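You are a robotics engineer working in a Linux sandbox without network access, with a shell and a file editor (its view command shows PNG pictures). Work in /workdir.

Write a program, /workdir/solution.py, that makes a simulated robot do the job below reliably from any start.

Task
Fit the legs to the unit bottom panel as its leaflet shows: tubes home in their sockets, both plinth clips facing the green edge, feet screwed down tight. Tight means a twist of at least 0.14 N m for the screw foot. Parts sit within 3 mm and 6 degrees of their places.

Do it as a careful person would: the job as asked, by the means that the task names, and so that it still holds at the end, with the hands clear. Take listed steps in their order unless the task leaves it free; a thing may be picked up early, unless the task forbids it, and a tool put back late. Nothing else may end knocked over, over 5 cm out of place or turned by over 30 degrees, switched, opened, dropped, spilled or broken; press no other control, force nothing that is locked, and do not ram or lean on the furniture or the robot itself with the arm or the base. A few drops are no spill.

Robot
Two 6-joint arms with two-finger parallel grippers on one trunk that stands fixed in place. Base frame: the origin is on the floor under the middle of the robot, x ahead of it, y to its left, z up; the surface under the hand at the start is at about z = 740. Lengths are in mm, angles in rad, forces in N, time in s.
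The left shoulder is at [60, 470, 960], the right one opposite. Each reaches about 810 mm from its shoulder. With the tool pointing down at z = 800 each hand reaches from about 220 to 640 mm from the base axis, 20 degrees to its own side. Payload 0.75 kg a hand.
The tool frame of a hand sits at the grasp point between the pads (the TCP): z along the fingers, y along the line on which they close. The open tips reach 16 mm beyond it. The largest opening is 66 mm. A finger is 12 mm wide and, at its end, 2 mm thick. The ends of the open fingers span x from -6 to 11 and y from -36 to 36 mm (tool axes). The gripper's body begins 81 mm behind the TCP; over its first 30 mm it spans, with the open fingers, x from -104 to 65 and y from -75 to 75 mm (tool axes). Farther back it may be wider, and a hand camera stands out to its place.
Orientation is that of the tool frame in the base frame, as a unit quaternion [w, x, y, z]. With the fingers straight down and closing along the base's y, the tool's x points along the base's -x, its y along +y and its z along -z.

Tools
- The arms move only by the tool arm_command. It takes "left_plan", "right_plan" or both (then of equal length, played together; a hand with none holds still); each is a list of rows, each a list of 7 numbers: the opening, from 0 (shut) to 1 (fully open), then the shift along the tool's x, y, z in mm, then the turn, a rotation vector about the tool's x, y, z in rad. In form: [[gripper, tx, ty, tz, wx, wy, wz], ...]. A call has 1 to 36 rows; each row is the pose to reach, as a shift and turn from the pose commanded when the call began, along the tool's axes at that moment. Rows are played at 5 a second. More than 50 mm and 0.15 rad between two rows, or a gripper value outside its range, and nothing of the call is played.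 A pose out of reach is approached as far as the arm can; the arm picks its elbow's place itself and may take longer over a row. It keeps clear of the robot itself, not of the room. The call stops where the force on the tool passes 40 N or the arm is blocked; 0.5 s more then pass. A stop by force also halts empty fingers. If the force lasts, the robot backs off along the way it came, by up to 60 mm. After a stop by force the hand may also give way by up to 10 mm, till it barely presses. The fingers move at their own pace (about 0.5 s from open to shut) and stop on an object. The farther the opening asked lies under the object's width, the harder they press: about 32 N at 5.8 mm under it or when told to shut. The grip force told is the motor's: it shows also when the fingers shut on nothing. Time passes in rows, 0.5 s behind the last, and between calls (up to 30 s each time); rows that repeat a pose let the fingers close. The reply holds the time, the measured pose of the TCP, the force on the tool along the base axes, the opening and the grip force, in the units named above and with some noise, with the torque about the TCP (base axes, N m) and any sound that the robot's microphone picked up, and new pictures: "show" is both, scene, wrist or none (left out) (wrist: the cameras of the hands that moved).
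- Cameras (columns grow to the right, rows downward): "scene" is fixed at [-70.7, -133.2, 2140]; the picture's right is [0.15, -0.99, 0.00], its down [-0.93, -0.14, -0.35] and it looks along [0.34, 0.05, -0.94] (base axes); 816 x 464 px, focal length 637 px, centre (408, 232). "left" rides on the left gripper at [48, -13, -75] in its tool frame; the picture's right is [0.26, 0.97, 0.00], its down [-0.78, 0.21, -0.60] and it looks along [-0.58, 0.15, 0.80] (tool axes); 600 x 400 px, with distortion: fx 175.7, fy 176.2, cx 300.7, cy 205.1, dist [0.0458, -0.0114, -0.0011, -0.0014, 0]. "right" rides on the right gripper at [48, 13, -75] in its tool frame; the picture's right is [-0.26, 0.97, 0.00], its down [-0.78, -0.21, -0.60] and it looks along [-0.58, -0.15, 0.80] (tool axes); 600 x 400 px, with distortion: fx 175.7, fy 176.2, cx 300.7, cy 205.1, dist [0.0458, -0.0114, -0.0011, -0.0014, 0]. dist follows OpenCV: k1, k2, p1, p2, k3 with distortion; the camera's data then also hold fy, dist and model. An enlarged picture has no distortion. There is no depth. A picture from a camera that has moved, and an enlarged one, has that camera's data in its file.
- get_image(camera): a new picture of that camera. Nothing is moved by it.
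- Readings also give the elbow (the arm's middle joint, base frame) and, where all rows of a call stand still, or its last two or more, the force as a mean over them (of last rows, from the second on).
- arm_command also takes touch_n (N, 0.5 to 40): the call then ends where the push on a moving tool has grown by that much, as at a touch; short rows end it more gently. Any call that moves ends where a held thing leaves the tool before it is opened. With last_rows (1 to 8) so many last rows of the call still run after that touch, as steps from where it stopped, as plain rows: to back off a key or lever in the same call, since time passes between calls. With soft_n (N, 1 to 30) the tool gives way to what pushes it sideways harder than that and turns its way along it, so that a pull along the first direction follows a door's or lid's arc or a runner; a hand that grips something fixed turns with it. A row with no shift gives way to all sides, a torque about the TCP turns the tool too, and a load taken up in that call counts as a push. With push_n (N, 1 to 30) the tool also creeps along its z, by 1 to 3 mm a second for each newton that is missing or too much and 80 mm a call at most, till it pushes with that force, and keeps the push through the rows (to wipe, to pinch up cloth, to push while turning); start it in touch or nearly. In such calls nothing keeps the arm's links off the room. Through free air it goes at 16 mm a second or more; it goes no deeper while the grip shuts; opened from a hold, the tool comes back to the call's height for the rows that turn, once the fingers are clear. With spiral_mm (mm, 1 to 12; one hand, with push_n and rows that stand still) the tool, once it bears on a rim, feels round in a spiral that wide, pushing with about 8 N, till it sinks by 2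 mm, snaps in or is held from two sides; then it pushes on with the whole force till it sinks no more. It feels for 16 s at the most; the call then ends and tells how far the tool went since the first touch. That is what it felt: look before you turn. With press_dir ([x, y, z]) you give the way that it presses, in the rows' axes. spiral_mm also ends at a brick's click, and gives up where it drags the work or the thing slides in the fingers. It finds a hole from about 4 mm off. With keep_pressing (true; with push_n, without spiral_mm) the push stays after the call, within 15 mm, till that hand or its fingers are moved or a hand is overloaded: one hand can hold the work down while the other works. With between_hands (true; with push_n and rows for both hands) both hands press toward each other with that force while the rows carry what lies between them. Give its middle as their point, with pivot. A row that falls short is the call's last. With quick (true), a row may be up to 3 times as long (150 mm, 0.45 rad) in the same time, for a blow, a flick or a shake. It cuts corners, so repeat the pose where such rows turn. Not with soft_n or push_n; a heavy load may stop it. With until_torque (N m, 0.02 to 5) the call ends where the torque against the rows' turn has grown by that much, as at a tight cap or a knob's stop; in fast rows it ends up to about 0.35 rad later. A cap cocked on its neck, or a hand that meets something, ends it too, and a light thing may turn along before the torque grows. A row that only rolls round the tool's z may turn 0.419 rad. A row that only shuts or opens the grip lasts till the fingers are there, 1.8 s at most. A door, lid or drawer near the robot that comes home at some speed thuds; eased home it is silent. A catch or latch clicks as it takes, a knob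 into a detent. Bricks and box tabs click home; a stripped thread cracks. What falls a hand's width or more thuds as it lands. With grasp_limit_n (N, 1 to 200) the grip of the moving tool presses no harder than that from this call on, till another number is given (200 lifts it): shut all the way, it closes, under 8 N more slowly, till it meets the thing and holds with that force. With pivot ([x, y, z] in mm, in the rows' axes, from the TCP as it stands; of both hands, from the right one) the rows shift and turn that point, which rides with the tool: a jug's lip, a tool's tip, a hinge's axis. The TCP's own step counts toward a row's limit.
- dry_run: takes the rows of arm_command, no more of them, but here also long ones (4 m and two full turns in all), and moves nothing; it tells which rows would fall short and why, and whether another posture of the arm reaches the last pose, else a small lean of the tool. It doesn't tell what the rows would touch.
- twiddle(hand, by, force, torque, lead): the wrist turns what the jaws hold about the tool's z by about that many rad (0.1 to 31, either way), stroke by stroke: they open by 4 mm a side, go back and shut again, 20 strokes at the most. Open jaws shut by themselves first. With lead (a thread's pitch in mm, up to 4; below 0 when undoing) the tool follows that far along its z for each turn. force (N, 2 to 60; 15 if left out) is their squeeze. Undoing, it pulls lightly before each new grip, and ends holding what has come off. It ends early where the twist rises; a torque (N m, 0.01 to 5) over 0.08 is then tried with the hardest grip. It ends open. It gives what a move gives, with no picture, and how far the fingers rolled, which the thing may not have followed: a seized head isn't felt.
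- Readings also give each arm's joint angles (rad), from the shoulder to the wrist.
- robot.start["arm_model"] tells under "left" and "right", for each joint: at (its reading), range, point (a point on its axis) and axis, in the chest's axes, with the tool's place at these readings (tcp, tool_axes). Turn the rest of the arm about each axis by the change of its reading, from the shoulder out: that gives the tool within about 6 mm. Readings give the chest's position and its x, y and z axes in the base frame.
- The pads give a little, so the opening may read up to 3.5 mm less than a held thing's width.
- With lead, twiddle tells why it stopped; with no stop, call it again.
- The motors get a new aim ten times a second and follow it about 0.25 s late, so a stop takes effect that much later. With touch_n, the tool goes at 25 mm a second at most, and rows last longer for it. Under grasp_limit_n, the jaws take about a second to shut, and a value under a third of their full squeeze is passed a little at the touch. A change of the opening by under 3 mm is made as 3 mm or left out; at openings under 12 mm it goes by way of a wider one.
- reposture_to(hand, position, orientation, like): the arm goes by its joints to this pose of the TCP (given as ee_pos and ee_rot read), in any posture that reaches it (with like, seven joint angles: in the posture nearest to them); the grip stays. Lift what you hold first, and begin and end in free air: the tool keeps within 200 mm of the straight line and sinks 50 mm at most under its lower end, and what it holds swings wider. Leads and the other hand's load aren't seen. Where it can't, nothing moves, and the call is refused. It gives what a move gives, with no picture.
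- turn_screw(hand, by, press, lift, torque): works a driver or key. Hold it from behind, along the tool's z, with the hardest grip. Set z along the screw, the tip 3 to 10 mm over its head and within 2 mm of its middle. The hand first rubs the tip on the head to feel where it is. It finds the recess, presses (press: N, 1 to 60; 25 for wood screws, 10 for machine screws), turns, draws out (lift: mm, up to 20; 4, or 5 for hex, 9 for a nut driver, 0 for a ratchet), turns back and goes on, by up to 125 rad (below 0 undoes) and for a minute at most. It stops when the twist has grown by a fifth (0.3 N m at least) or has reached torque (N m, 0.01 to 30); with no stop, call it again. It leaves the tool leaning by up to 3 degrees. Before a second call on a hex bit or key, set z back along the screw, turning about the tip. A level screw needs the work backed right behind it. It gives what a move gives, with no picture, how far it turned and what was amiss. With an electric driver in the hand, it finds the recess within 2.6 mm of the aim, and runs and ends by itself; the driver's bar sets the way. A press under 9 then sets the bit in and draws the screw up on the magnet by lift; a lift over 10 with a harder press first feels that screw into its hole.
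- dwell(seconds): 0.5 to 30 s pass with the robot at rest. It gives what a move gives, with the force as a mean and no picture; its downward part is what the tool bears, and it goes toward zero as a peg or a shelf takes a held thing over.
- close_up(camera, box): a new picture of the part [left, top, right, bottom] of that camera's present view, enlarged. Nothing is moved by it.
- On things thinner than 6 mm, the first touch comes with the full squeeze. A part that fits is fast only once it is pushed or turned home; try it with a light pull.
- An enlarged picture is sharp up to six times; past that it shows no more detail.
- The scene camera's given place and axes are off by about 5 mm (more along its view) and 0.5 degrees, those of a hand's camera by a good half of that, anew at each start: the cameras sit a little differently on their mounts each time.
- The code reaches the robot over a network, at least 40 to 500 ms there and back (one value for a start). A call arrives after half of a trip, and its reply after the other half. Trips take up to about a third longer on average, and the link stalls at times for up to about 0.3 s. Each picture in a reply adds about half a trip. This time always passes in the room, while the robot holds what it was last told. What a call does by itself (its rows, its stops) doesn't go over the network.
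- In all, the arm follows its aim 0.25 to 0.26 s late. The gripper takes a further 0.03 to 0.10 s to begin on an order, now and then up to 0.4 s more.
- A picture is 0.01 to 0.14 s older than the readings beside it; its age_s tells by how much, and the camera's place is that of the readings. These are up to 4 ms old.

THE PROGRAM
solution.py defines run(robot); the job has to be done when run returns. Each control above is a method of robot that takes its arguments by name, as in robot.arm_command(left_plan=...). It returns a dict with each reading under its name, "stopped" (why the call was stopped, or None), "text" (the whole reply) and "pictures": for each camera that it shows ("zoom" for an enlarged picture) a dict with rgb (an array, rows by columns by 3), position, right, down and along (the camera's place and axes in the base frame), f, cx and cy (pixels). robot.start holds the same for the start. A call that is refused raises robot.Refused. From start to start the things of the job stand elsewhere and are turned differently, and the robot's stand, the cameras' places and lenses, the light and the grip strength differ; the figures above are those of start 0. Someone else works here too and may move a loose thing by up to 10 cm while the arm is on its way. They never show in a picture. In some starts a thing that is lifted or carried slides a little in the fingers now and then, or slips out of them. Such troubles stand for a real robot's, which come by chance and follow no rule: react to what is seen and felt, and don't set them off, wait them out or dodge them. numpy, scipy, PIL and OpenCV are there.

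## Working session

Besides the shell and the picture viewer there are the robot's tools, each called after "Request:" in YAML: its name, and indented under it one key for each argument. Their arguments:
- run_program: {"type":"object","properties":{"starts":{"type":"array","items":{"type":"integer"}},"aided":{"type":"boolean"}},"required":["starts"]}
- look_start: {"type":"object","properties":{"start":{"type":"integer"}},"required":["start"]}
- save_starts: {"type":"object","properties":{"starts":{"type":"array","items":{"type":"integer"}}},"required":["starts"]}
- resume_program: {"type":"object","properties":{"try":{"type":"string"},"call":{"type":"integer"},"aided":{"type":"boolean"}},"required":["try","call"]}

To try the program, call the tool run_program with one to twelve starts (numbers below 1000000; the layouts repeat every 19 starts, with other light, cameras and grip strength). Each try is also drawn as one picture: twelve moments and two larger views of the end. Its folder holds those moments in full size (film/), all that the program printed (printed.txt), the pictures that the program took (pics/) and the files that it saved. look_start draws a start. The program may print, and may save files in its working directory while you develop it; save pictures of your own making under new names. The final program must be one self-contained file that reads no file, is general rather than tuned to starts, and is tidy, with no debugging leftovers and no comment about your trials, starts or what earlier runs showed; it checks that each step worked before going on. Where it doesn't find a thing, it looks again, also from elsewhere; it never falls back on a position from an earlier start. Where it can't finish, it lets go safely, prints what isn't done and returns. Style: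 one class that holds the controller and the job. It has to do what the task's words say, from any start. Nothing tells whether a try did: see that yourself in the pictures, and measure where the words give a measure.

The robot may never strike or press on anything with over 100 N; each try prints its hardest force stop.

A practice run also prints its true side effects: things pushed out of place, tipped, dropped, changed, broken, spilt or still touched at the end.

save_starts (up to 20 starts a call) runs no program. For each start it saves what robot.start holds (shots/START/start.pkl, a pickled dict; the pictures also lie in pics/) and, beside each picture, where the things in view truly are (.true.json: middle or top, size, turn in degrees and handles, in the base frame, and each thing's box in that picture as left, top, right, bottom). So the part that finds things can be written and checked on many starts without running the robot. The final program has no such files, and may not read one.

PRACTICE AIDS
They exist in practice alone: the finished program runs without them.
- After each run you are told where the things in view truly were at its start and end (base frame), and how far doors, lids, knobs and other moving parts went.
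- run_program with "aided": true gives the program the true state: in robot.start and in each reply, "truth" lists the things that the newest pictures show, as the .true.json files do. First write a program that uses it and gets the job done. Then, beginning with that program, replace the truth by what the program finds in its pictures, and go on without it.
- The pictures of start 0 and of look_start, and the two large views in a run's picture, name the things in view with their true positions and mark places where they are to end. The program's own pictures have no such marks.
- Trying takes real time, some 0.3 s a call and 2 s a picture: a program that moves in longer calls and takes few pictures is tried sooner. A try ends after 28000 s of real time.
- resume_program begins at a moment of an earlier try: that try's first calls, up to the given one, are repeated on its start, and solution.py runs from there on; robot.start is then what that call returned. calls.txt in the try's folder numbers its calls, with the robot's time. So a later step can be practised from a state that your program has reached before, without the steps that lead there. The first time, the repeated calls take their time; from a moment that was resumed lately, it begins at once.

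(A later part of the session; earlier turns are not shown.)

```bash
cd /workdir && ls src work | head -150 && wc -l src/*.py && cat work/build.sh work/final.sh && cat work/c11.py
```

```text
src:
10_geometry.py
20_shapes.py
30_vision.py
35_search.py
40_arm.py
45_plan.py
50_control.py
55_travel.py
60_route.py
65_find.py
70_handle.py
75_screw.py
80_job.py

work:
a.png
a1.py
a2.py
a3.py
a4.py
a5.py
a6.py
a7.py
a8.py
a9.py
b.png
b1.py
b2.py
b3.py
b4.py
b5.py
b6.py
base.py
build.sh
c1.py
c10.py
c11.py
c2.py
c3.py
c4.py
c5.py
c6.py
c7.py
c8.py
c9.py
cal.pkl
ctx.sh
d1.py
dev.py
devtail.py
drop_truth.pkl
e1.py
e10.py
e2.py
e3.py
e4.py
e5.py
e6.py
e7.py
e8.py
e9.py
each.sh
ed.py
ex.py
final.sh
g1.py
g10.py
g2.py
g3.py
g4.py
g5.py
g6.py
g7.py
g8.py
g9.py
h1.py
h2.py
h3.py
h4.py
h4p.py
h4q.py
h5.py
h6.py
h7.py
j1.py
j2.py
j3.py
j4.py
j5.py
j6.py
j7.py
lg.sh
m0.png
m1.png
m2.png
m3.png
m4.png
mont.py
par.sh
r1.py
r2.py
r3.py
r4.py
r5.py
r6.py
r7.py
r8.py
r9.py
s1.py
s2.py
s3.py
s4.py
s5.py
s6.py
show.sh
sum.sh
survey.py
t1.py
truths.pkl
v1.py
v2.py
v3.py
v4.py
v5.py
v6.py
v7.py
v8.py
vis0.py
x1.py
x10.py
x11.py
x12.py
x2.py
x3.py
x8.py
x9.py
   108 src/10_geometry.py
   165 src/20_shapes.py
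   171 src/30_vision.py
   163 src/35_search.py
    66 src/40_arm.py
   170 src/45_plan.py
   255 src/50_control.py
    81 src/55_travel.py
    86 src/60_route.py
   220 src/65_find.py
   241 src/70_handle.py
    79 src/75_screw.py
   149 src/80_job.py
  1954 total
#!/bin/bash
cd /workdir; cat src/[0-8]*.py work/devtail.py "$@" > solution.py; python3 -m py_compile solution.py
#!/bin/bash
cd /workdir; cat src/[0-8]*.py > solution.py; python3 -m py_compile solution.py
exec(open('/workdir/work/dev.py').read())
def lying(c,yaw,z=740):
    R=TUBES.rests[1].T; T=upright([*c[:2],z],yaw*DEG)@R
    return T
def why(J,part):
    kind=part.kind; poses=J.where(part)@kind.spins@kind.grasps[:,None]; arm=J.arms[0]; out=[]
    for h,ps in zip(kind.holds,poses):
        ps=ps[(ps[:,2,2]<-0.37)&(np.abs(ps[:,2,1])<0.3)]
        for T in ps:
            q,reach=angles_for(arm,T); q2,reach2=angles_for(arm,shift(z=30)@T)
            room=room_left(HAND,T[None],J.obstacles(part),h.width+LEAST_PLAY)[0]
            if reach>-10: out.append((round(h.lean/DEG),round(moved(h.T,[0,0,6])[2]),'lean %d roll %d reach %d bend %d q4 %d q6 %d room %.1f/%d'%(np.arccos(-T[2,2])/DEG,np.arcsin(T[2,1])/DEG,min(reach,reach2),min(q[4],q2[4])/DEG,q[3]/DEG,q[5]/DEG,room.min(),room.argmin())))
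    return out
if __name__=='__main__':
    J=getmark('031_start1926',[int(f.split('mark_')[1][:-4]) for f in sorted(glob.glob('runs/031_start1926/mark_[0-9]*.pkl'),key=lambda f:int(f.split('mark_')[1][:-4]))][0])
    D=J.panel[:3,3]-[492,32,767]; J.parts=[p for p in J.parts if p.T[2,2]>.5]
    p=J.add_part(TUBES,lying(np.array([769,245,0])+D,-9)); print(p.T[:3,3],moved(J.leaflet,[0,208,0]),len(J.obstacles(p)))
    for o in why(J,p): print(o)
    J.parts=[x for x in J.parts if x.kind is not TUBES or x is p]; m=J.plan_move(TUBES,1); print(m and m.cost)
```

```bash
cd /workdir && cat src/45_plan.py src/60_route.py
```

```text
# ---------------------------------------------------------------- room for the hand, and ways to hold a part

def bulk(shape, T=np.eye(4)):
    """The solids of a shape at a pose, as boxes and cylinders to keep clear of."""
    blocks = []
    for s in shape:
        low, high = np.r_[s.outline.min(0), s.z0], np.r_[s.outline.max(0), s.z1]
        blocks.append(Record(T=T @ shift(*(low + high) / 2), half=(high - low) / 2, radius=s.radius or 0.0))
    return blocks


def distances(block, points):
    """How far points are from a block; below 0 inside it."""
    d = np.abs((points - block.T[:3, 3]) @ block.T[:3, :3]) - block.half
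    return outside(outside(d[..., 0] + block.radius, d[..., 1] + block.radius) - block.radius, d[..., 2])


def outside(a, b):
    return np.hypot(np.maximum(a, 0), np.maximum(b, 0)) + np.minimum(np.maximum(a, b), 0)


def spaced(a, b, spacing):
    return np.linspace(a, b, int(np.ceil(np.max(np.abs(np.subtract(b, a))) / spacing)) + 1)


def loft(sections, spacing):
    """Points on the skin of a body that is given by its sections (z, x0, x1, y0, y1)."""
    levels = [sections[0]] + [s for a, b in zip(sections, sections[1:]) for s in spaced(a, b, spacing)[1:]]
    return np.array([[x, y, z] for k, (z, x0, x1, y0, y1) in enumerate(levels)
                     for x in spaced(x0, x1, spacing) for y in spaced(y0, y1, spacing)
                     if k == 0 or x in (x0, x1) or y in (y0, y1)])


def patch_of(points, needs, side=0):
    """Points that need so much room; those of a finger move to their side with the opening."""
    middle = (points.min(0) + points.max(0)) / 2
    return Record(points=points, needs=needs, side=side, middle=middle,
                  size=(np.linalg.norm(points - middle, axis=1) + needs).max())


def hand_skin(spacing, growth):
    """The fingers, rail, camera, bracket and wrist. The room needed grows with the distance from the tips."""
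    finger = loft([(16, -6, 6, 0, 3), (0, -10, 10, 0, 8), (-34, -19, 19, 0, 20), (-54, -30, 30, 0, 27)], spacing / 2)
    body = [(-81, -111, -30, 30, 75), (-62, -100, 35, 65, 36), (-95, -140, -104, -50, 35), (-135, -230, -40, 40, 40)]
    return ([patch_of(finger * [1, side, 1], 1.5 + growth * (16 - finger[:, 2]), side) for side in (-1, 1)]
            + [patch_of(loft([(z, x0, x1, -y, y) for z in (z0, z1)], spacing), 9.0) for z0, z1, x0, x1, y in body])


HAND = hand_skin(24.0, 0.07)


def room_left(skin, poses, blocks, opening=66.0):
    """For each pose and block, by how much the skin keeps clearer of it than it needs to (30 mm at most)."""
    room = np.full((len(poses), len(blocks)), 30.0)
    for patch in skin:
        origins = poses[:, :3, 3] + poses[:, :3, 1] * np.reshape(opening, (-1, 1)) * patch.side / 2
        middles = poses[:, :3, :3] @ patch.middle + origins
        for k, block in enumerate(blocks):
            near = np.flatnonzero(distances(block, middles) < patch.size + room[:, k])
            if len(near):
                points = patch.points @ poses[near, :3, :3].transpose(0, 2, 1) + origins[near, None]
                room[near, k] = np.minimum(room[near, k], (distances(block, points) - patch.needs).min(1))
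    return room


def strain(arm, poses, leeway):
    """A cost for how awkward each tool pose is for the arm; infinite where it is out of the question."""
    q, reach = angles_for(arm, poses)
    spare = np.minimum(q - arm.offsets - arm.limits[:, 0], arm.limits[:, 1] - q + arm.offsets).min(-1) / DEG
    lean, bend = np.arccos(np.clip(-poses[..., 2, 2], -1, 1)) / DEG, q[..., 4] / DEG
    excess = np.max([15 - reach, 2 * (6 - spare), 16 - bend, np.abs(q[..., 3]) / DEG - 125, lean - 62], 0)
    cost = (4 * np.exp(-np.maximum(reach - 15, 0) / 20) + 4 * np.exp((16 - bend) / 10)
            + 3 * np.exp(-np.maximum(spare, 0) / 10) + 3 * (lean / 45) ** 2 + 0.15 * (q[..., 3] ** 2 + q[..., 5] ** 2))
    return np.where(excess < leeway, cost + 8 * np.exp(np.minimum(excess, leeway) / 3), np.inf)


def pose_costs(arm, poses, opening, blocks, rise, leeway=0.0):
    """The costs of tool poses with level jaws that are come to from so far straight above. The limits that
    hold for planning may be overstepped by a leeway, in mm and degrees."""
    every, opening = poses.reshape(-1, 4, 4), np.broadcast_to(opening, poses.shape[:-2]).ravel()
    cost = np.full(len(every), np.inf)
    down = np.flatnonzero((every[:, 2, 2] < -0.37) & (np.abs(every[:, 2, 1]) < 0.3))
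    cost[down] = np.maximum(strain(arm, every[down], leeway), strain(arm, shift(z=rise) @ every[down], leeway))
    left = np.flatnonzero(np.isfinite(cost))
    if len(left):
        room = room_left(HAND, every[left], blocks, opening[left])
        crowding = (4 * np.exp(-room / 5) + 8 * np.maximum(-room, 0)).sum(1)
        cost[left] += np.where(room.min(1) > -2.5 - leeway, crowding, np.inf)
    return cost.reshape(poses.shape[:-2])


def hold(at, heading, lean, depth, width, risk=0.0):
    """A grasp (the tool's pose in the part's frame) with the pads' middle so far short of a point."""
    return Record(T=shift(*at) @ pose(attitude(heading * DEG, lean * DEG)) @ shift(z=-depth), lean=lean * DEG,
                  width=width, risk=risk)


def resting(corners, tilt, azimuth, period, rarity):
    """A way to lie, tipped toward an azimuth: the pose on z = 0 with the middle over the origin, the turns about
    the upright that look different, and how much better than usual such a match has to be."""
    R = rot([0, tilt * DEG, 0]) @ rot(-UP * azimuth * DEG)
    middle = R @ (corners.min(0) + corners.max(0)) / 2
    return Record(T=pose(R, [-middle[0], -middle[1], -(corners @ R[2]).min()]), rarity=rarity,
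                  yaws=np.arange(0, period, 15) * DEG)


def make_kind(hull, spins, rests, holds, **facts):
    """A kind of part. It looks alike at so many spins about its axis and may lie in the given rests, of which
    the first ones are preferred for putting it down. Holds that would touch it elsewhere are left out."""
    grasps, skin = np.array([h.T for h in holds]), hand_skin(6.0, 0.0)
    room = [room_left(skin, grasps, bulk(hull), [h.width + play for h in holds]).min(1) for play in (5, LEAST_PLAY)]
    holds = [h for h, free in zip(holds, np.min(room, 0) > 0) if free]
    corners = np.array([[*xy, z] for s in hull for xy in s.outline[::len(s.outline) // 8 or 1]
                        for z in spaced(s.z0, s.z1, 30)])
    return Record(hull=hull, corners=corners, middle=(corners.min(0) + corners.max(0)) / 2, holds=holds,
                  grasps=np.array([h.T for h in holds]), openings=np.array([h.width + LEAST_PLAY for h in holds]),
                  spins=np.array([upright([0, 0, 0], k * 2 * np.pi / spins) for k in range(spins)]),
                  rests=[resting(corners, *rest) for rest in rests], **facts)


FULL_OPENING = 66.0
LEAST_PLAY = 10.0  # by how much the jaws open wider than a part, in tight places
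LEANS = [0, *(k * a for a in (10, 20, 30, 40, 50, 60, 75, 90, 105, 120, 130, 140) for k in (1, -1))]

# A part is fitted by a stroke down to a seat over the panel's face. It is searched for by a cue (see
# search_images) at the heights of its probes, and matched at so many candidate spots.
TUBES = make_kind(
    name="tube", count=4, outline=ROUND_TUBE, hull=[cylinder(TUBE_RADIUS, 0, TUBE_LENGTH, BLACK, BLACK)], spins=24,
    seat=SOCKET_FLOOR, stroke=22.0, cue=(-1.0, 0.0, 45), probes=(20, 60), candidates=15,
    rests=[(0, 0, 1, 0.0), (90, 0, 180, 0.06)],
    holds=[hold((0, 0, z), 0, lean, 6, 34.0 if z > HEX_LENGTH else 32.0)
           for lean in LEANS for z in ((74, 48) if abs(lean) < 70 else (48, 28, 12))])
CLIPS = make_kind(
    name="clip", count=2, outline=CLIP, hull=CLIP[:2] + [cylinder(RING_RADIUS, 0, RING_HEIGHT, WHITE, WHITE)], spins=1,
    seat=COLLAR_TOP, stroke=74.0, cue=(1.0, 1.5, 11), probes=(16, 36), candidates=7,
    rests=[(0, 0, 360, 0.0), (90, 180, 360, 0.03), (166, 0, 360, 0.05), (90, 83, 360, 0.05), (90, -83, 360, 0.05),
           (90, 0, 360, 0.07)],
    holds=[hold((0, 0, 13), side + heading, lean, 8, 43.0) for side in (0, 180) for heading in (0, -12, 12, -24, 24)
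           for lean in LEANS[:13]]
    + [hold((0, 0, 7), side, lean, 8, 43.0) for side in (0, 180) for lean in LEANS[13:] + [165, -165]]
    + [hold((PLATE_MIDDLE, 0, 16), side * 180, (1 - 2 * side) * lean, 8, 51.2, 14.0) for side in (0, 1)
       for lean in (45, 90, 135)]
    + [hold((PLATE_MIDDLE, -20 * side * np.clip(1.5 * np.sin(lean * DEG), -1, 1),
             16 + 12 * np.clip(1.5 * np.cos(lean * DEG), -1, 1)), side * 90, lean, 10, 3.6,
            1.0 if abs(lean) < 15 else 14.0)
       for side in (1, -1) for lean in LEANS])
FEET = make_kind(
    name="foot", count=4, outline=FOOT, hull=[cylinder(10, 0, STEM_LENGTH, BLACK, BLACK), FOOT[1]], spins=24,
    seat=THREAD_START, stroke=14.0, cue=(0.0, 4.0, 55), probes=(20, 42), candidates=13,
    rests=[(0, 0, 1, 0.0), (84, 0, 360, 0.07), (180, 0, 1, 0.05), (61, 0, 360, 0.05)],
    holds=[hold((0, 0, z), 0, lean, 8, 52.0) for lean in LEANS for z in ((39, 42) if abs(lean) < 70 else (37,))]
    + [hold((0, 0, 11), 0, k * lean, 6, 20.0) for lean in (120, 127, 134, 141, 150) for k in (1, -1)])
KINDS = (TUBES, FEET, CLIPS)

# Places of a hand for looking about: x, y (toward its own side) and z from the panel's middle, heading and lean.
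OUTLOOKS = [(-70, 230, 200, 0, 0), (70, 300, 220, 0, 5), (0, 300, 240, -90, 0), (20, 100, 185, -45, 15)]
MORE_OUTLOOKS = [(-110, 60, 220, -90, 0), (-90, 400, 240, 0, 0), (60, 440, 240, -90, 0), (110, 170, 200, -20, 15)]
LOOK_DISTANCE = 85.0  # behind a grasp
SAFE_HEIGHT = 865.0  # over any loose part
CERTAIN_MATCH, UPRIGHT_MATCH, SURE_MATCH, FAIR_MATCH = 0.74, 0.62, 0.57, 0.45  # scores of a search
PRESENT, ABSENT = 0.54, 0.38  # shares of a part's edges that a picture bears out
SLIDE = np.array([2.5, 2.0, 2.5, 0.025, 0.07, 0.03])  # how a part may have moved in the fingers, in the tool frame
MOVE_COST = 14.0  # of putting a part down and taking it anew
TURNING_GRIP, SLOW_TURN = 47.0, 70 * DEG
RISING_TWIST, TIGHT_TWIST, SLIPPING_TWIST = 0.25, 0.4, 0.55  # N m
ATTEMPTS = 10  # at each step



    # ------------------------------------------------------------ planning

    def where(self, part):
        """A part's pose. That of a part on a socket is kept relative to the panel."""
        return part.T if part.socket is None else self.panel @ part.T

    def loose(self, kind):
        return [part for part in self.parts if part.kind is kind and not part.done]

    def part_blocks(self, without=None):
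        return [block for part in self.parts if part is not without for block in bulk(part.kind.hull, self.where(part))]

    def obstacles(self, without=None):
        blocks = bulk(SURROUNDINGS) + ([] if self.panel is None else bulk(PANEL, self.panel))
        if self.board is not None:
            blocks += bulk(BOARD, self.board) + bulk(LEAFLET, self.leaflet)
        return blocks + self.part_blocks(without)

    def hold_costs(self, kind, places, blocks, rise=30.0):
        """Costs by place, arm, grasp and spin about the part's axis."""
        poses = np.array(places)[:, None, None] @ kind.spins @ kind.grasps[:, None]
        costs = np.stack([pose_costs(arm, poses, kind.openings[:, None], blocks, rise) for arm in self.arms], 1)
        return costs + [[h.risk] for h in kind.holds]

    def socket_costs(self, kind, socket):
        """Costs by arm and grasp of fitting a part. A hexagon may need any of 60 degrees of spin."""
        seat = self.panel @ shift(*SOCKETS[socket], kind.seat)
        costs = self.hold_costs(kind, [seat], self.obstacles(), kind.stroke + 20)[0]
        if kind is TUBES:
            costs = np.max([np.roll(costs, k, 2) for k in range(5)], 0)
            costs += [[np.exp(3 - h.lean / (7 * DEG)) if h.lean > 0 and h.T[2, 3] > 60 else np.inf] for h in kind.holds]
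        return costs.min(2)

    def spare_places(self, kind, rests):
        """Free places on the panel and the board where a part can be put down in between."""
        spots = [self.panel @ shift(x, y) for x in (-90, -45, 0, 45, 90) for y in (-35, 0, 35)]
        spots += [self.board @ shift(x, k * y) for x in (-110, -40, 30, 100) for y in (210, 290, 370) for k in (-1, 1)]
        blocks, places = self.obstacles(), []
        for spot in spots:
            higher = [b for b in blocks if b.T[2, 3] + b.half[2] > spot[2, 3] + 3]
            for rest in (rest.T for rest in rests):
                turns = 1 if len(kind.spins) > 1 and abs(rest[2, 2]) > 0.99 else 18
                turned = np.array([spot @ upright([0, 0, 0], k * 20 * DEG) @ rest for k in range(turns)])
                places += list(turned[room_left([patch_of(kind.corners, 12.0)], turned, higher).min(1) > 0])
        return places

    def urgencies(self, loose, at_hand):
        """A part on its way goes first; then a fallen one, while the panel has room, or one that hems it in."""
        places = [self.where(part) for part in loose]
        urgency = np.array([2 if part.moves else int(T[2, 2] < 0.9) for part, T in zip(loose, places)]) * at_hand
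        for k in np.flatnonzero(~at_hand):
            urgency[[gap(places[k][:3, 3], T[:3, 3]) < 130 for T in places] & at_hand & (urgency == 0)] = 1
        return urgency

    def plan_move(self, kind, socket):
        """The first move on the cheapest way of any loose part to a socket. Where no hand can do it in one
        go, the part is put down and taken anew."""
        loose = self.loose(kind)
        if not loose:
            return None
        taking = np.array([self.hold_costs(kind, [self.where(part)], self.obstacles(part))[0].min(2) + part.failures
                           for part in loose])
        options, places = self.socket_costs(kind, socket)[None], [None]
        urgency = self.urgencies(loose, taking.min((1, 2)) < MOVE_COST)
        for rests in ([], kind.rests[:1], kind.rests[1:2], kind.rests[2:]):
            spare = self.spare_places(kind, rests)
            if spare:
                options = np.vstack([options, self.hold_costs(kind, spare, self.obstacles()).min(3)])
                places += spare
            onward = np.r_[0, np.full(len(places) - 1, np.inf)]
            for _ in range(3):
                best = (options + onward[:, None, None]).min(0)
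                onward[1:] = (options[1:] + best).min((1, 2)) + MOVE_COST
            total = taking[:, None] + options + onward[:, None, None]
            if total[urgency == urgency.max()].min() < (1.2 if not rests else 4) * MOVE_COST:
                break
        if not np.isfinite(total.min()):
            return None
        which = (total.min((1, 2, 3)) - 10 * MOVE_COST * urgency).argmin()
        stop, arm, grasp = np.unravel_index(total[which].argmin(), total.shape[1:])
        return Record(part=loose[which], arm=self.arms[arm], hold=kind.holds[grasp], index=(arm, grasp),
                      cost=total[which].min(), socket=None if stop else socket, T=places[stop])

    def part_on(self, socket, kind):
        return next((part for part in self.parts if part.socket == socket and part.kind is kind), None)
```

```bash
cd /workdir && cat src/70_handle.py src/80_job.py
```

```text
    # ------------------------------------------------------------ taking and placing

    def see(self, arm, points):
        """A picture from a hand's camera with a close-up of some points, with the panel sighted if it shows."""
        views = [self.picture(arm)]
        views += filter(None, [self.close_up(views[0], points)])
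        self.sight_panel(views)
        return views

    def surround(self, kind, T):
        return moved(T, kind.middle + 1.25 * (kind.corners - kind.middle))

    def look_from(self, arm, grasp, points):
        T = grasp @ shift(z=-LOOK_DISTANCE)
        self.travel(arm, self.raised(arm, T, max(0.0, SAFE_HEIGHT - T[2, 3])))
        return self.see(arm, points)

    def inspect(self, arm, part, grasp, mm=4.0, height=1.5):
        """Looks at a part from behind a grasp, and measures it and its neighbours."""
        views = self.look_from(arm, grasp, self.surround(part.kind, self.where(part)))
        if views[0].amiss and part.socket is not None:
            raise Trouble("the panel is not where it was")
        least = ABSENT if part.done else PRESENT
        if all(self.refit(part, views, k * mm, k * height).presence < least for k in (1, 2.5)):
            self.forget(part, not part.inspected)
            raise Trouble(f"a {part.kind.name} is not where it was")
        part.inspected = True
        self.review(views[0], part)
        return views

    def tell_ends(self, tube, views):
        """Finds which end of a lying tube is the hexagonal one. Tells whether it is the one that was thought."""
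        ends = [tube.T, tube.T @ pose(rot([np.pi, 0, 0]), [0, 0, TUBE_LENGTH])]
        shares = [self.fit_hexagon(views, T, self.scenery(tube)).share for T in ends]
        tube.T = ends[int(shares[1] > shares[0] + 0.02)]
        return tube.T is ends[0]

    def best_spin(self, arm, poses, opening, blocks, rise, leeway=3.5):
        costs = pose_costs(arm, poses, opening, blocks, rise, leeway)
        if not np.isfinite(costs.min()):
            raise Trouble("no room for the hand")
        return (costs + [0.3 * apart(self.tool(arm), T)[1] for T in poses]).argmin()

    def grasp_of(self, arm, part, hold):
        poses = self.where(part) @ part.kind.spins @ hold.T
        return poses[self.best_spin(arm, poses, hold.width + LEAST_PLAY, self.obstacles(part), 30)]

    def best_opening(self, T, hold, without=None):
        """The opening that leaves the fingers the most room on both their sides."""
        openings = np.arange(min(FULL_OPENING, hold.width + 28), hold.width + LEAST_PLAY - 3, -3)
        room = room_left(HAND[:2], np.array([T] * len(openings)), self.obstacles(without), openings)
        inside = (openings - hold.width) / 2 - 2
        return openings[(np.exp(-room / 3).sum(1) + 2 * np.exp(-inside / 3)).argmin()]

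    def gripping(self, arm, hold):
        return max(hold.width - 4.5, 1.0) < arm.opening < hold.width + 1.5

    def grasp(self, arm, part, hold):
        """Goes to a part, looks at it and shuts the fingers on it."""
        self.make_way_for(arm)
        known = len(self.parts)
        views = self.inspect(arm, part, self.grasp_of(arm, part, hold))
        if len(self.parts) < known:
            raise Trouble("something has been moved")
        if part.kind is TUBES and self.where(part)[2, 2] < 0.5 and not self.tell_ends(part, views):
            raise Trouble("a tube lies the other way round")
        T = self.grasp_of(arm, part, hold)
        self.set_opening(arm, self.best_opening(T, hold, part))
        self.travel(arm, T, 0.5)
        self.settle(arm, T, 1.8, 2.0)
        self.set_opening(arm, 0)
        if not self.gripping(arm, hold):
            self.let_go(arm, hold)
            raise Trouble(f"the fingers missed a {part.kind.name}")
        G = inverse(self.tool(arm)) @ self.where(part)
        G[1, 3] -= (inverse(self.tool(arm)) @ T)[1, 3]
        self.parts = [other for other in self.parts if other is not part]
        arm.held = Record(part=part, hold=hold, shape=part.kind.outline, from_camera=inverse(self.mount(arm)) @ G,
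                          measured=False)

    def let_go(self, arm, hold):
        self.set_opening(arm, min(self.best_opening(self.tool(arm), hold), 6 * hold.width))
        arm.held = None

    def measure_hold(self, arm, views):
        """Finds how the held part sits in the fingers. What was measured before stands unless the picture
        speaks clearly against it."""
        held, kind = arm.held, arm.held.part.kind
        if not self.gripping(arm, held.hold):
            raise Trouble(f"the {kind.name} has slipped")
        T, others = views[0].T @ held.from_camera, self.scenery(held.part)
        prior = carried_doubt(kind, inverse(self.in_hand(arm)), SLIDE)
        found = locate(views, held.shape, T, prior, others, 1.5)
        pads = views[0].T @ inverse(self.mount(arm)) @ shift(z=8)
        for pivot in (0, 25, -25, 50, -50, 75, -75):
            if found.share < (0.6 if pivot else 0.7):
                guess = pads @ pose(rot([0, pivot * DEG, 0])) @ inverse(pads) @ T
                other = locate(views, held.shape, guess, 9 * prior, others, 1.5)
                found = other if evidence(other) > evidence(found) + (36 if pivot else 0) else found
        if held.measured:
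            same = fit(views, held.shape, T, prior / 200, others, (4, 3), 1.5)
            found = same if same.share > found.share - 0.08 else found
        if found.presence < PRESENT:
            raise Trouble(f"the {kind.name} does not show in the fingers")
        held.from_camera, held.measured = inverse(views[0].T) @ found.T, True

    def fit_hexagon(self, views, T, others):
        prior = np.array([1.5, 1.5, 1.5, 0.02, 0.02, 0.25])
        best = max((fit(views, TUBE, T @ upright([0, 0, 0], spin * DEG), prior, others, (10, 5, 3), 1.5)
                    for spin in (0, 20, -20)), key=lambda found: found.share)
        return fit(views, TUBE, T, prior, others, (5, 3), 1.5, best.T)

    def measure_hexagon(self, arm, views):
        """Finds how the hexagon of the held tube is turned."""
        found = self.fit_hexagon(views, views[0].T @ arm.held.from_camera, self.scenery(arm.held.part))
        arm.held.from_camera, arm.held.shape = inverse(views[0].T) @ found.T, TUBE

    def see_hold(self, arm, more=()):
        """Looks at the held part, and at some more points, and measures how it is held."""
        views = self.see(arm, [*self.surround(arm.held.part.kind, self.tool(arm) @ self.in_hand(arm)), *more])
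        self.measure_hold(arm, views)
        return views

    def pick(self, move):
        arm, part = move.arm, move.part
        self.grasp(arm, part, move.hold)
        self.rise(arm, 35 + (0 if part.socket is None else part.kind.stroke))
        views = self.see_hold(arm)
        if part.kind is TUBES and move.socket is not None:
            self.measure_hexagon(arm, views)

    def seat_of(self, kind, socket):
        """Where a part comes to sit on a socket. Clips and feet go by the top of the tube there."""
        at = SOCKETS[socket] if kind is TUBES else moved(self.part_on(socket, TUBES).T, [0, 0, TUBE_LENGTH])[:2]
        return self.panel @ shift(*at, kind.seat)

    def carry(self, arm, place, spins, height):
        """Carries the held part to so high over a place. Gives the spin about its axis that suits the arm best."""
        poses = place @ spins @ inverse(self.in_hand(arm))
        best = self.best_spin(arm, poses, arm.held.hold.width + LEAST_PLAY, self.obstacles(), height - 5)
        self.travel(arm, self.raised(arm, poses[best], height))
        return spins[best]

    def pose_to_put(self, arm, place):
        """The tool's pose with the held part at a place, if the hand can get there as the part is now held."""
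        goal = place @ inverse(self.in_hand(arm))
        self.best_spin(arm, goal[None], arm.held.hold.width + LEAST_PLAY, self.obstacles(), 10, 5.5)
        return goal

    def release(self, arm, T, socket):
        """Lets the held part go, which is then at the pose T, and looks at it."""
        part, hold = arm.held.part, arm.held.hold
        if not self.gripping(arm, hold):
            raise Trouble(f"the {part.kind.name} has slipped")
        grasp = T @ inverse(self.in_hand(arm))
        self.let_go(arm, hold)
        part.T, part.socket, part.moves = T if socket is None else inverse(self.panel) @ T, socket, part.moves + 1
        part.grasps, part.fittings, part.failures[:] = 0, part.fittings + (socket is not None), 0
        self.parts.append(part)
        self.inspect(arm, part, grasp, *((4.0, 1.5) if socket is None else (1.5, 4.0)))

    def put_down(self, arm, place):
        """Stands or lays the held part at a place."""
        place = place @ self.carry(arm, place, arm.held.part.kind.spins, 20)
        self.see_hold(arm, self.surround(arm.held.part.kind, place))
        goal = self.pose_to_put(arm, place)
        self.travel(arm, shift(z=7) @ goal, 0.3)
        self.line(arm, shift(z=-1) @ goal, 45, free=False)
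        if apart(self.tool(arm), goal)[0] > 12:
            raise Trouble("the hand did not get down to the place")
        self.release(arm, place, None)

    def aim(self, arm, socket, spin):
        """Looks at the held part and at what it goes on. Gives the tool's pose with the part seated."""
        kind, tube = arm.held.part.kind, self.part_on(socket, TUBES)
        views = self.see_hold(arm, self.surround(kind, shift(z=kind.stroke / 2) @ self.seat_of(kind, socket) @ spin))
        sure = views[0].sighted
        if kind is not TUBES and not views[0].amiss:
            found = self.refit(tube, views, 0.8 if sure else 2.0)
            if sure and found.seen > 60 and found.presence < ABSENT:
                self.forget(tube)
                raise Trouble("a tube is not in its socket")
            sure = sure or found.presence > PRESENT
        if not sure:
            raise Trouble("the panel is not where it was")
        if kind is TUBES:
            self.measure_hexagon(arm, views)
        return self.pose_to_put(arm, self.seat_of(kind, socket) @ spin)

    def depth(self, arm):
        """How far the held part has gone in toward its seat."""
        kind = arm.held.part.kind
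        return PANEL_Z + kind.seat + kind.stroke - (self.tool(arm) @ self.in_hand(arm))[2, 3]

    def lower(self, arm):
        """Takes the held part straight down, in stages, from just over its entry. Tells whether it went in.
        Where the hand stops short, the part may yet have slid in through the fingers, and a foot that has met its
        thread must not be lifted again."""
        kind = arm.held.part.kind
        for wanted in (5.0, 12.0, kind.stroke + 1):
            T = shift(z=self.depth(arm) - wanted) @ self.tool(arm)
            if not self.line(arm, T, 25 if wanted < 13 else 45, free=False) or self.depth(arm) < wanted / 2:
                break
        self.doubt_panel(1.0, 0.005)
        if self.depth(arm) <= 0.6 * kind.stroke:
            try:
                self.see_hold(arm)
            except Trouble:
                if kind is FEET and self.depth(arm) > 4:
                    return True
                raise
        return self.depth(arm) > 0.6 * kind.stroke

    def put_on(self, arm, socket):
        """Fits the held part on a socket. Where it catches on the rim, the next try aims a little to one side."""
        part, kind = arm.held.part, arm.held.part.kind
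        spins = kind.spins[::4] if kind is TUBES else kind.spins
        spin = self.carry(arm, self.seat_of(kind, socket), spins, kind.stroke + 20)
        for attempt in range(7):
            goal, end = self.aim(arm, socket, spin), self.in_hand(arm)[:3, 3]
            off = moved(self.tool(arm), end) - moved(goal, end)
            if np.hypot(*off[:2]) > 8 or off[2] < kind.stroke + 3 or apart(self.tool(arm), goal)[1] > 0.14:
                self.travel(arm, self.raised(arm, goal, kind.stroke + 20), 0.3)
                continue
            aside = 1.1 * (attempt > 1) * flat(2.4 * attempt)
            if not self.run_up(arm, shift(*(aside + (kind.stroke + 3) * UP)) @ goal, end):
                self.rise(arm, 15, 60)
                continue
            if self.lower(arm):
                self.release(arm, self.seat_of(kind, socket) @ spin, socket)
                part.done = self.seated(part)
                return
            self.rise(arm, max(self.depth(arm), 0) + 15, 60)
        raise Trouble(f"the {kind.name} does not go on")

    def seated(self, part):
        """Whether a part on a socket is down on its seat, and a clip faces the green edge. A foot need only
        be in its tube."""
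        facing = part.kind is not CLIPS or abs(bearing(part.T[:3, 0])) < (2.5 if part.fittings < 2 else 4.0) * DEG
        return facing and part.T[2, 3] < part.kind.seat + (9.0 if part.kind is FEET else 3.5)

    # ------------------------------------------------------------ after a mishap

    def set_aside(self, arm):
        """Puts the held part down at the free place that is easiest to reach as it is held."""
        kind, hold = arm.held.part.kind, arm.held.hold
        places = np.array(self.spare_places(kind, kind.rests[:2]))
        poses = places[:, None] @ kind.spins @ inverse(self.in_hand(arm))
        costs = pose_costs(arm, poses, hold.width + LEAST_PLAY, self.obstacles(), 20, 2.5).min(1)
        off_the_panel, lying = places[:, 2, 3] < PANEL_Z - 1, places[:, 2, 2] < 0.9
        self.put_down(arm, places[(costs + 6 * off_the_panel + 12 * lying).argmin()])

    def lay_down(self, arm):
        """Lowers what is held, unseen, till it touches a free place, and lets it go."""
        kind, hold, now = arm.held.part.kind, arm.held.hold, self.tool(arm)
        places = self.spare_places(kind, kind.rests[1:2]) or [self.panel]
        place = min(places, key=lambda T: gap(T[:3, 3], now[:3, 3]) + 10 * abs(T[2, 3] - PANEL_Z - 15))
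        corners = moved(now @ self.in_hand(arm), kind.corners)
        floor = moved(place, kind.corners)[:, 2].min()
        T = shift(*(moved(place, kind.middle) - corners.mean(0))[:2], floor - corners[:, 2].min()) @ now
        self.travel(arm, self.raised(arm, T, 40), 0.5)
        self.line(arm, T, 25, free=False, touch_n=10)
        self.lost.append(T[:3, 3])
        self.let_go(arm, hold)

    def draw_back(self, arm):
        """Lifts a hand clear of all parts. An empty one first opens, in case it is shut on something fixed."""
        if arm.held and not self.gripping(arm, arm.held.hold):
            self.lost.append(self.tool(arm)[:3, 3])
            arm.held = None
        if not arm.held and arm.grip < 0.99:
            self.set_opening(arm, min(FULL_OPENING, arm.opening + 12))
        lowest = moved(self.tool(arm), np.vstack([patch.points for patch in self.skin_of(arm)]))[:, 2].min()
        if lowest < PANEL_Z + 145:
            self.rise(arm, PANEL_Z + 150 - lowest, 60)

    def check_panel(self, arm):
        """Makes sure where the panel is, and finds it anew if it has been moved."""
        self.doubt_panel(4.0, 0.03)
        views = self.look_about(arm, OUTLOOKS[-1:])
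        if not views[0].sighted:
            views = self.find_panel(views + [self.picture()], [(arm, OUTLOOKS[::3])])
        self.review(views[-1])

    def recover(self):
        """Gets both hands empty and clear, and the panel's place sure again."""
        for arm in self.arms:
            self.draw_back(arm)
        arm = min(self.arms, key=lambda arm: gap(self.tool(arm)[:3, 3], self.panel[:3, 3]) - 1000 * bool(arm.held))
        self.check_panel(arm)
        if arm.held:
            arm.held.part.failures += 0.5
            self.set_aside(arm) if arm.held.part.failures.min() < 1.4 else self.lay_down(arm)

    def persist(self, action):
        """Does a step, and after a mishap puts things in order and does it again."""
        reason = None
        for _ in range(ATTEMPTS):
            try:
                if reason and self.board is not None:
                    self.recover()
                return action()
            except (Trouble, self.robot.Refused) as trouble:
                reason = str(trouble)
        raise Trouble(reason)

    def give_up(self):
        """Puts down what is held and takes the hands away, as far as that can be done."""
        for arm in self.arms:
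            for action in (self.draw_back, self.lay_down, self.draw_back):
                with suppress(Trouble, self.robot.Refused):
                    if arm.held or action == self.draw_back:
                        action(arm)
        with suppress(Trouble, self.robot.Refused):
            self.make_way_for(None)

    # ------------------------------------------------------------ the job

    def fitted(self, kind, socket):
        part = self.part_on(socket, kind)
        return part is not None and part.done

    def steps_left(self):
        """The leaflet's steps that are not done. Within each, sockets far from where its parts lie go first."""
        def remoteness(socket, arm):
            return 0.0 if self.panel is None else gap(moved(self.panel, [*SOCKETS[socket], 0]), arm.shoulder)
        return [(kind, socket) for kind, arm in ((TUBES, self.arms[0]), (CLIPS, self.arms[0]), (FEET, self.arms[1]))
                for socket in sorted(range(kind.count), key=lambda socket: -remoteness(socket, arm))
                if not self.fitted(kind, socket) or (kind is FEET and not self.part_on(socket, kind).tight)]

    def look_on(self, kind, socket):
        """Looks whether a missing part sits on a socket, as one does that slips out of the fingers there."""
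        costs = self.socket_costs(kind, socket)
        arm, grasp = np.unravel_index(costs.argmin(), costs.shape)
        arm, seat = self.arms[arm], self.seat_of(kind, socket) @ shift(z=-5 * (kind is FEET))
        self.make_way_for(arm)
        T = self.grasp_of(arm, Record(kind=kind, T=seat, socket=None), kind.holds[grasp])
        views = self.look_from(arm, T, self.surround(kind, seat))
        if views[0].amiss:
            raise Trouble("the panel is not where it was")
        part = self.add_part(kind, inverse(self.panel) @ seat, socket)
        if self.refit(part, views, 1.5, 5.0).presence > PRESENT + 0.06:
            part.done = self.seated(part)
        else:
            self.parts.pop()

    def bring(self, kind, socket):
        """Gets a part of a kind onto a socket. A grasp that has failed is less likely to be chosen again."""
        for _ in range(6):
            if self.missing(kind) and self.part_on(socket, kind) is None:
                self.look_on(kind, socket)
            if self.fitted(kind, socket):
                return
            self.search()
            move = self.plan_move(kind, socket)
            if move is None or move.part.grasps > 2:
                for part in [move.part] if move else self.loose(kind):
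                    self.forget(part, move is not None)
                raise Trouble(f"no {kind.name} can be taken")
            move.part.grasps += 1
            move.part.failures[move.index] += 4
            self.pick(move)
            if move.socket is None:
                self.put_down(move.arm, move.T)
            else:
                self.put_on(move.arm, socket)
        raise Trouble(f"no {kind.name} gets to its socket")

    def next_step(self):
        for kind, socket in self.steps_left()[:1]:
            self.bring(kind, socket)
            if kind is FEET:
                self.tighten(socket)

    def do_job(self):
        try:
            self.persist(self.survey)
            for _ in range(2 * len(self.steps_left())):
                self.persist(self.next_step)
            self.persist(lambda: self.make_way_for(None))
        except Trouble as trouble:
            print("Stopping:", trouble)
            self.give_up()
        for kind, socket in self.steps_left():
            print(f"Not done: the {kind.name} at socket {socket + 1}")


def run(robot):
    LegFitter(robot).do_job()
```

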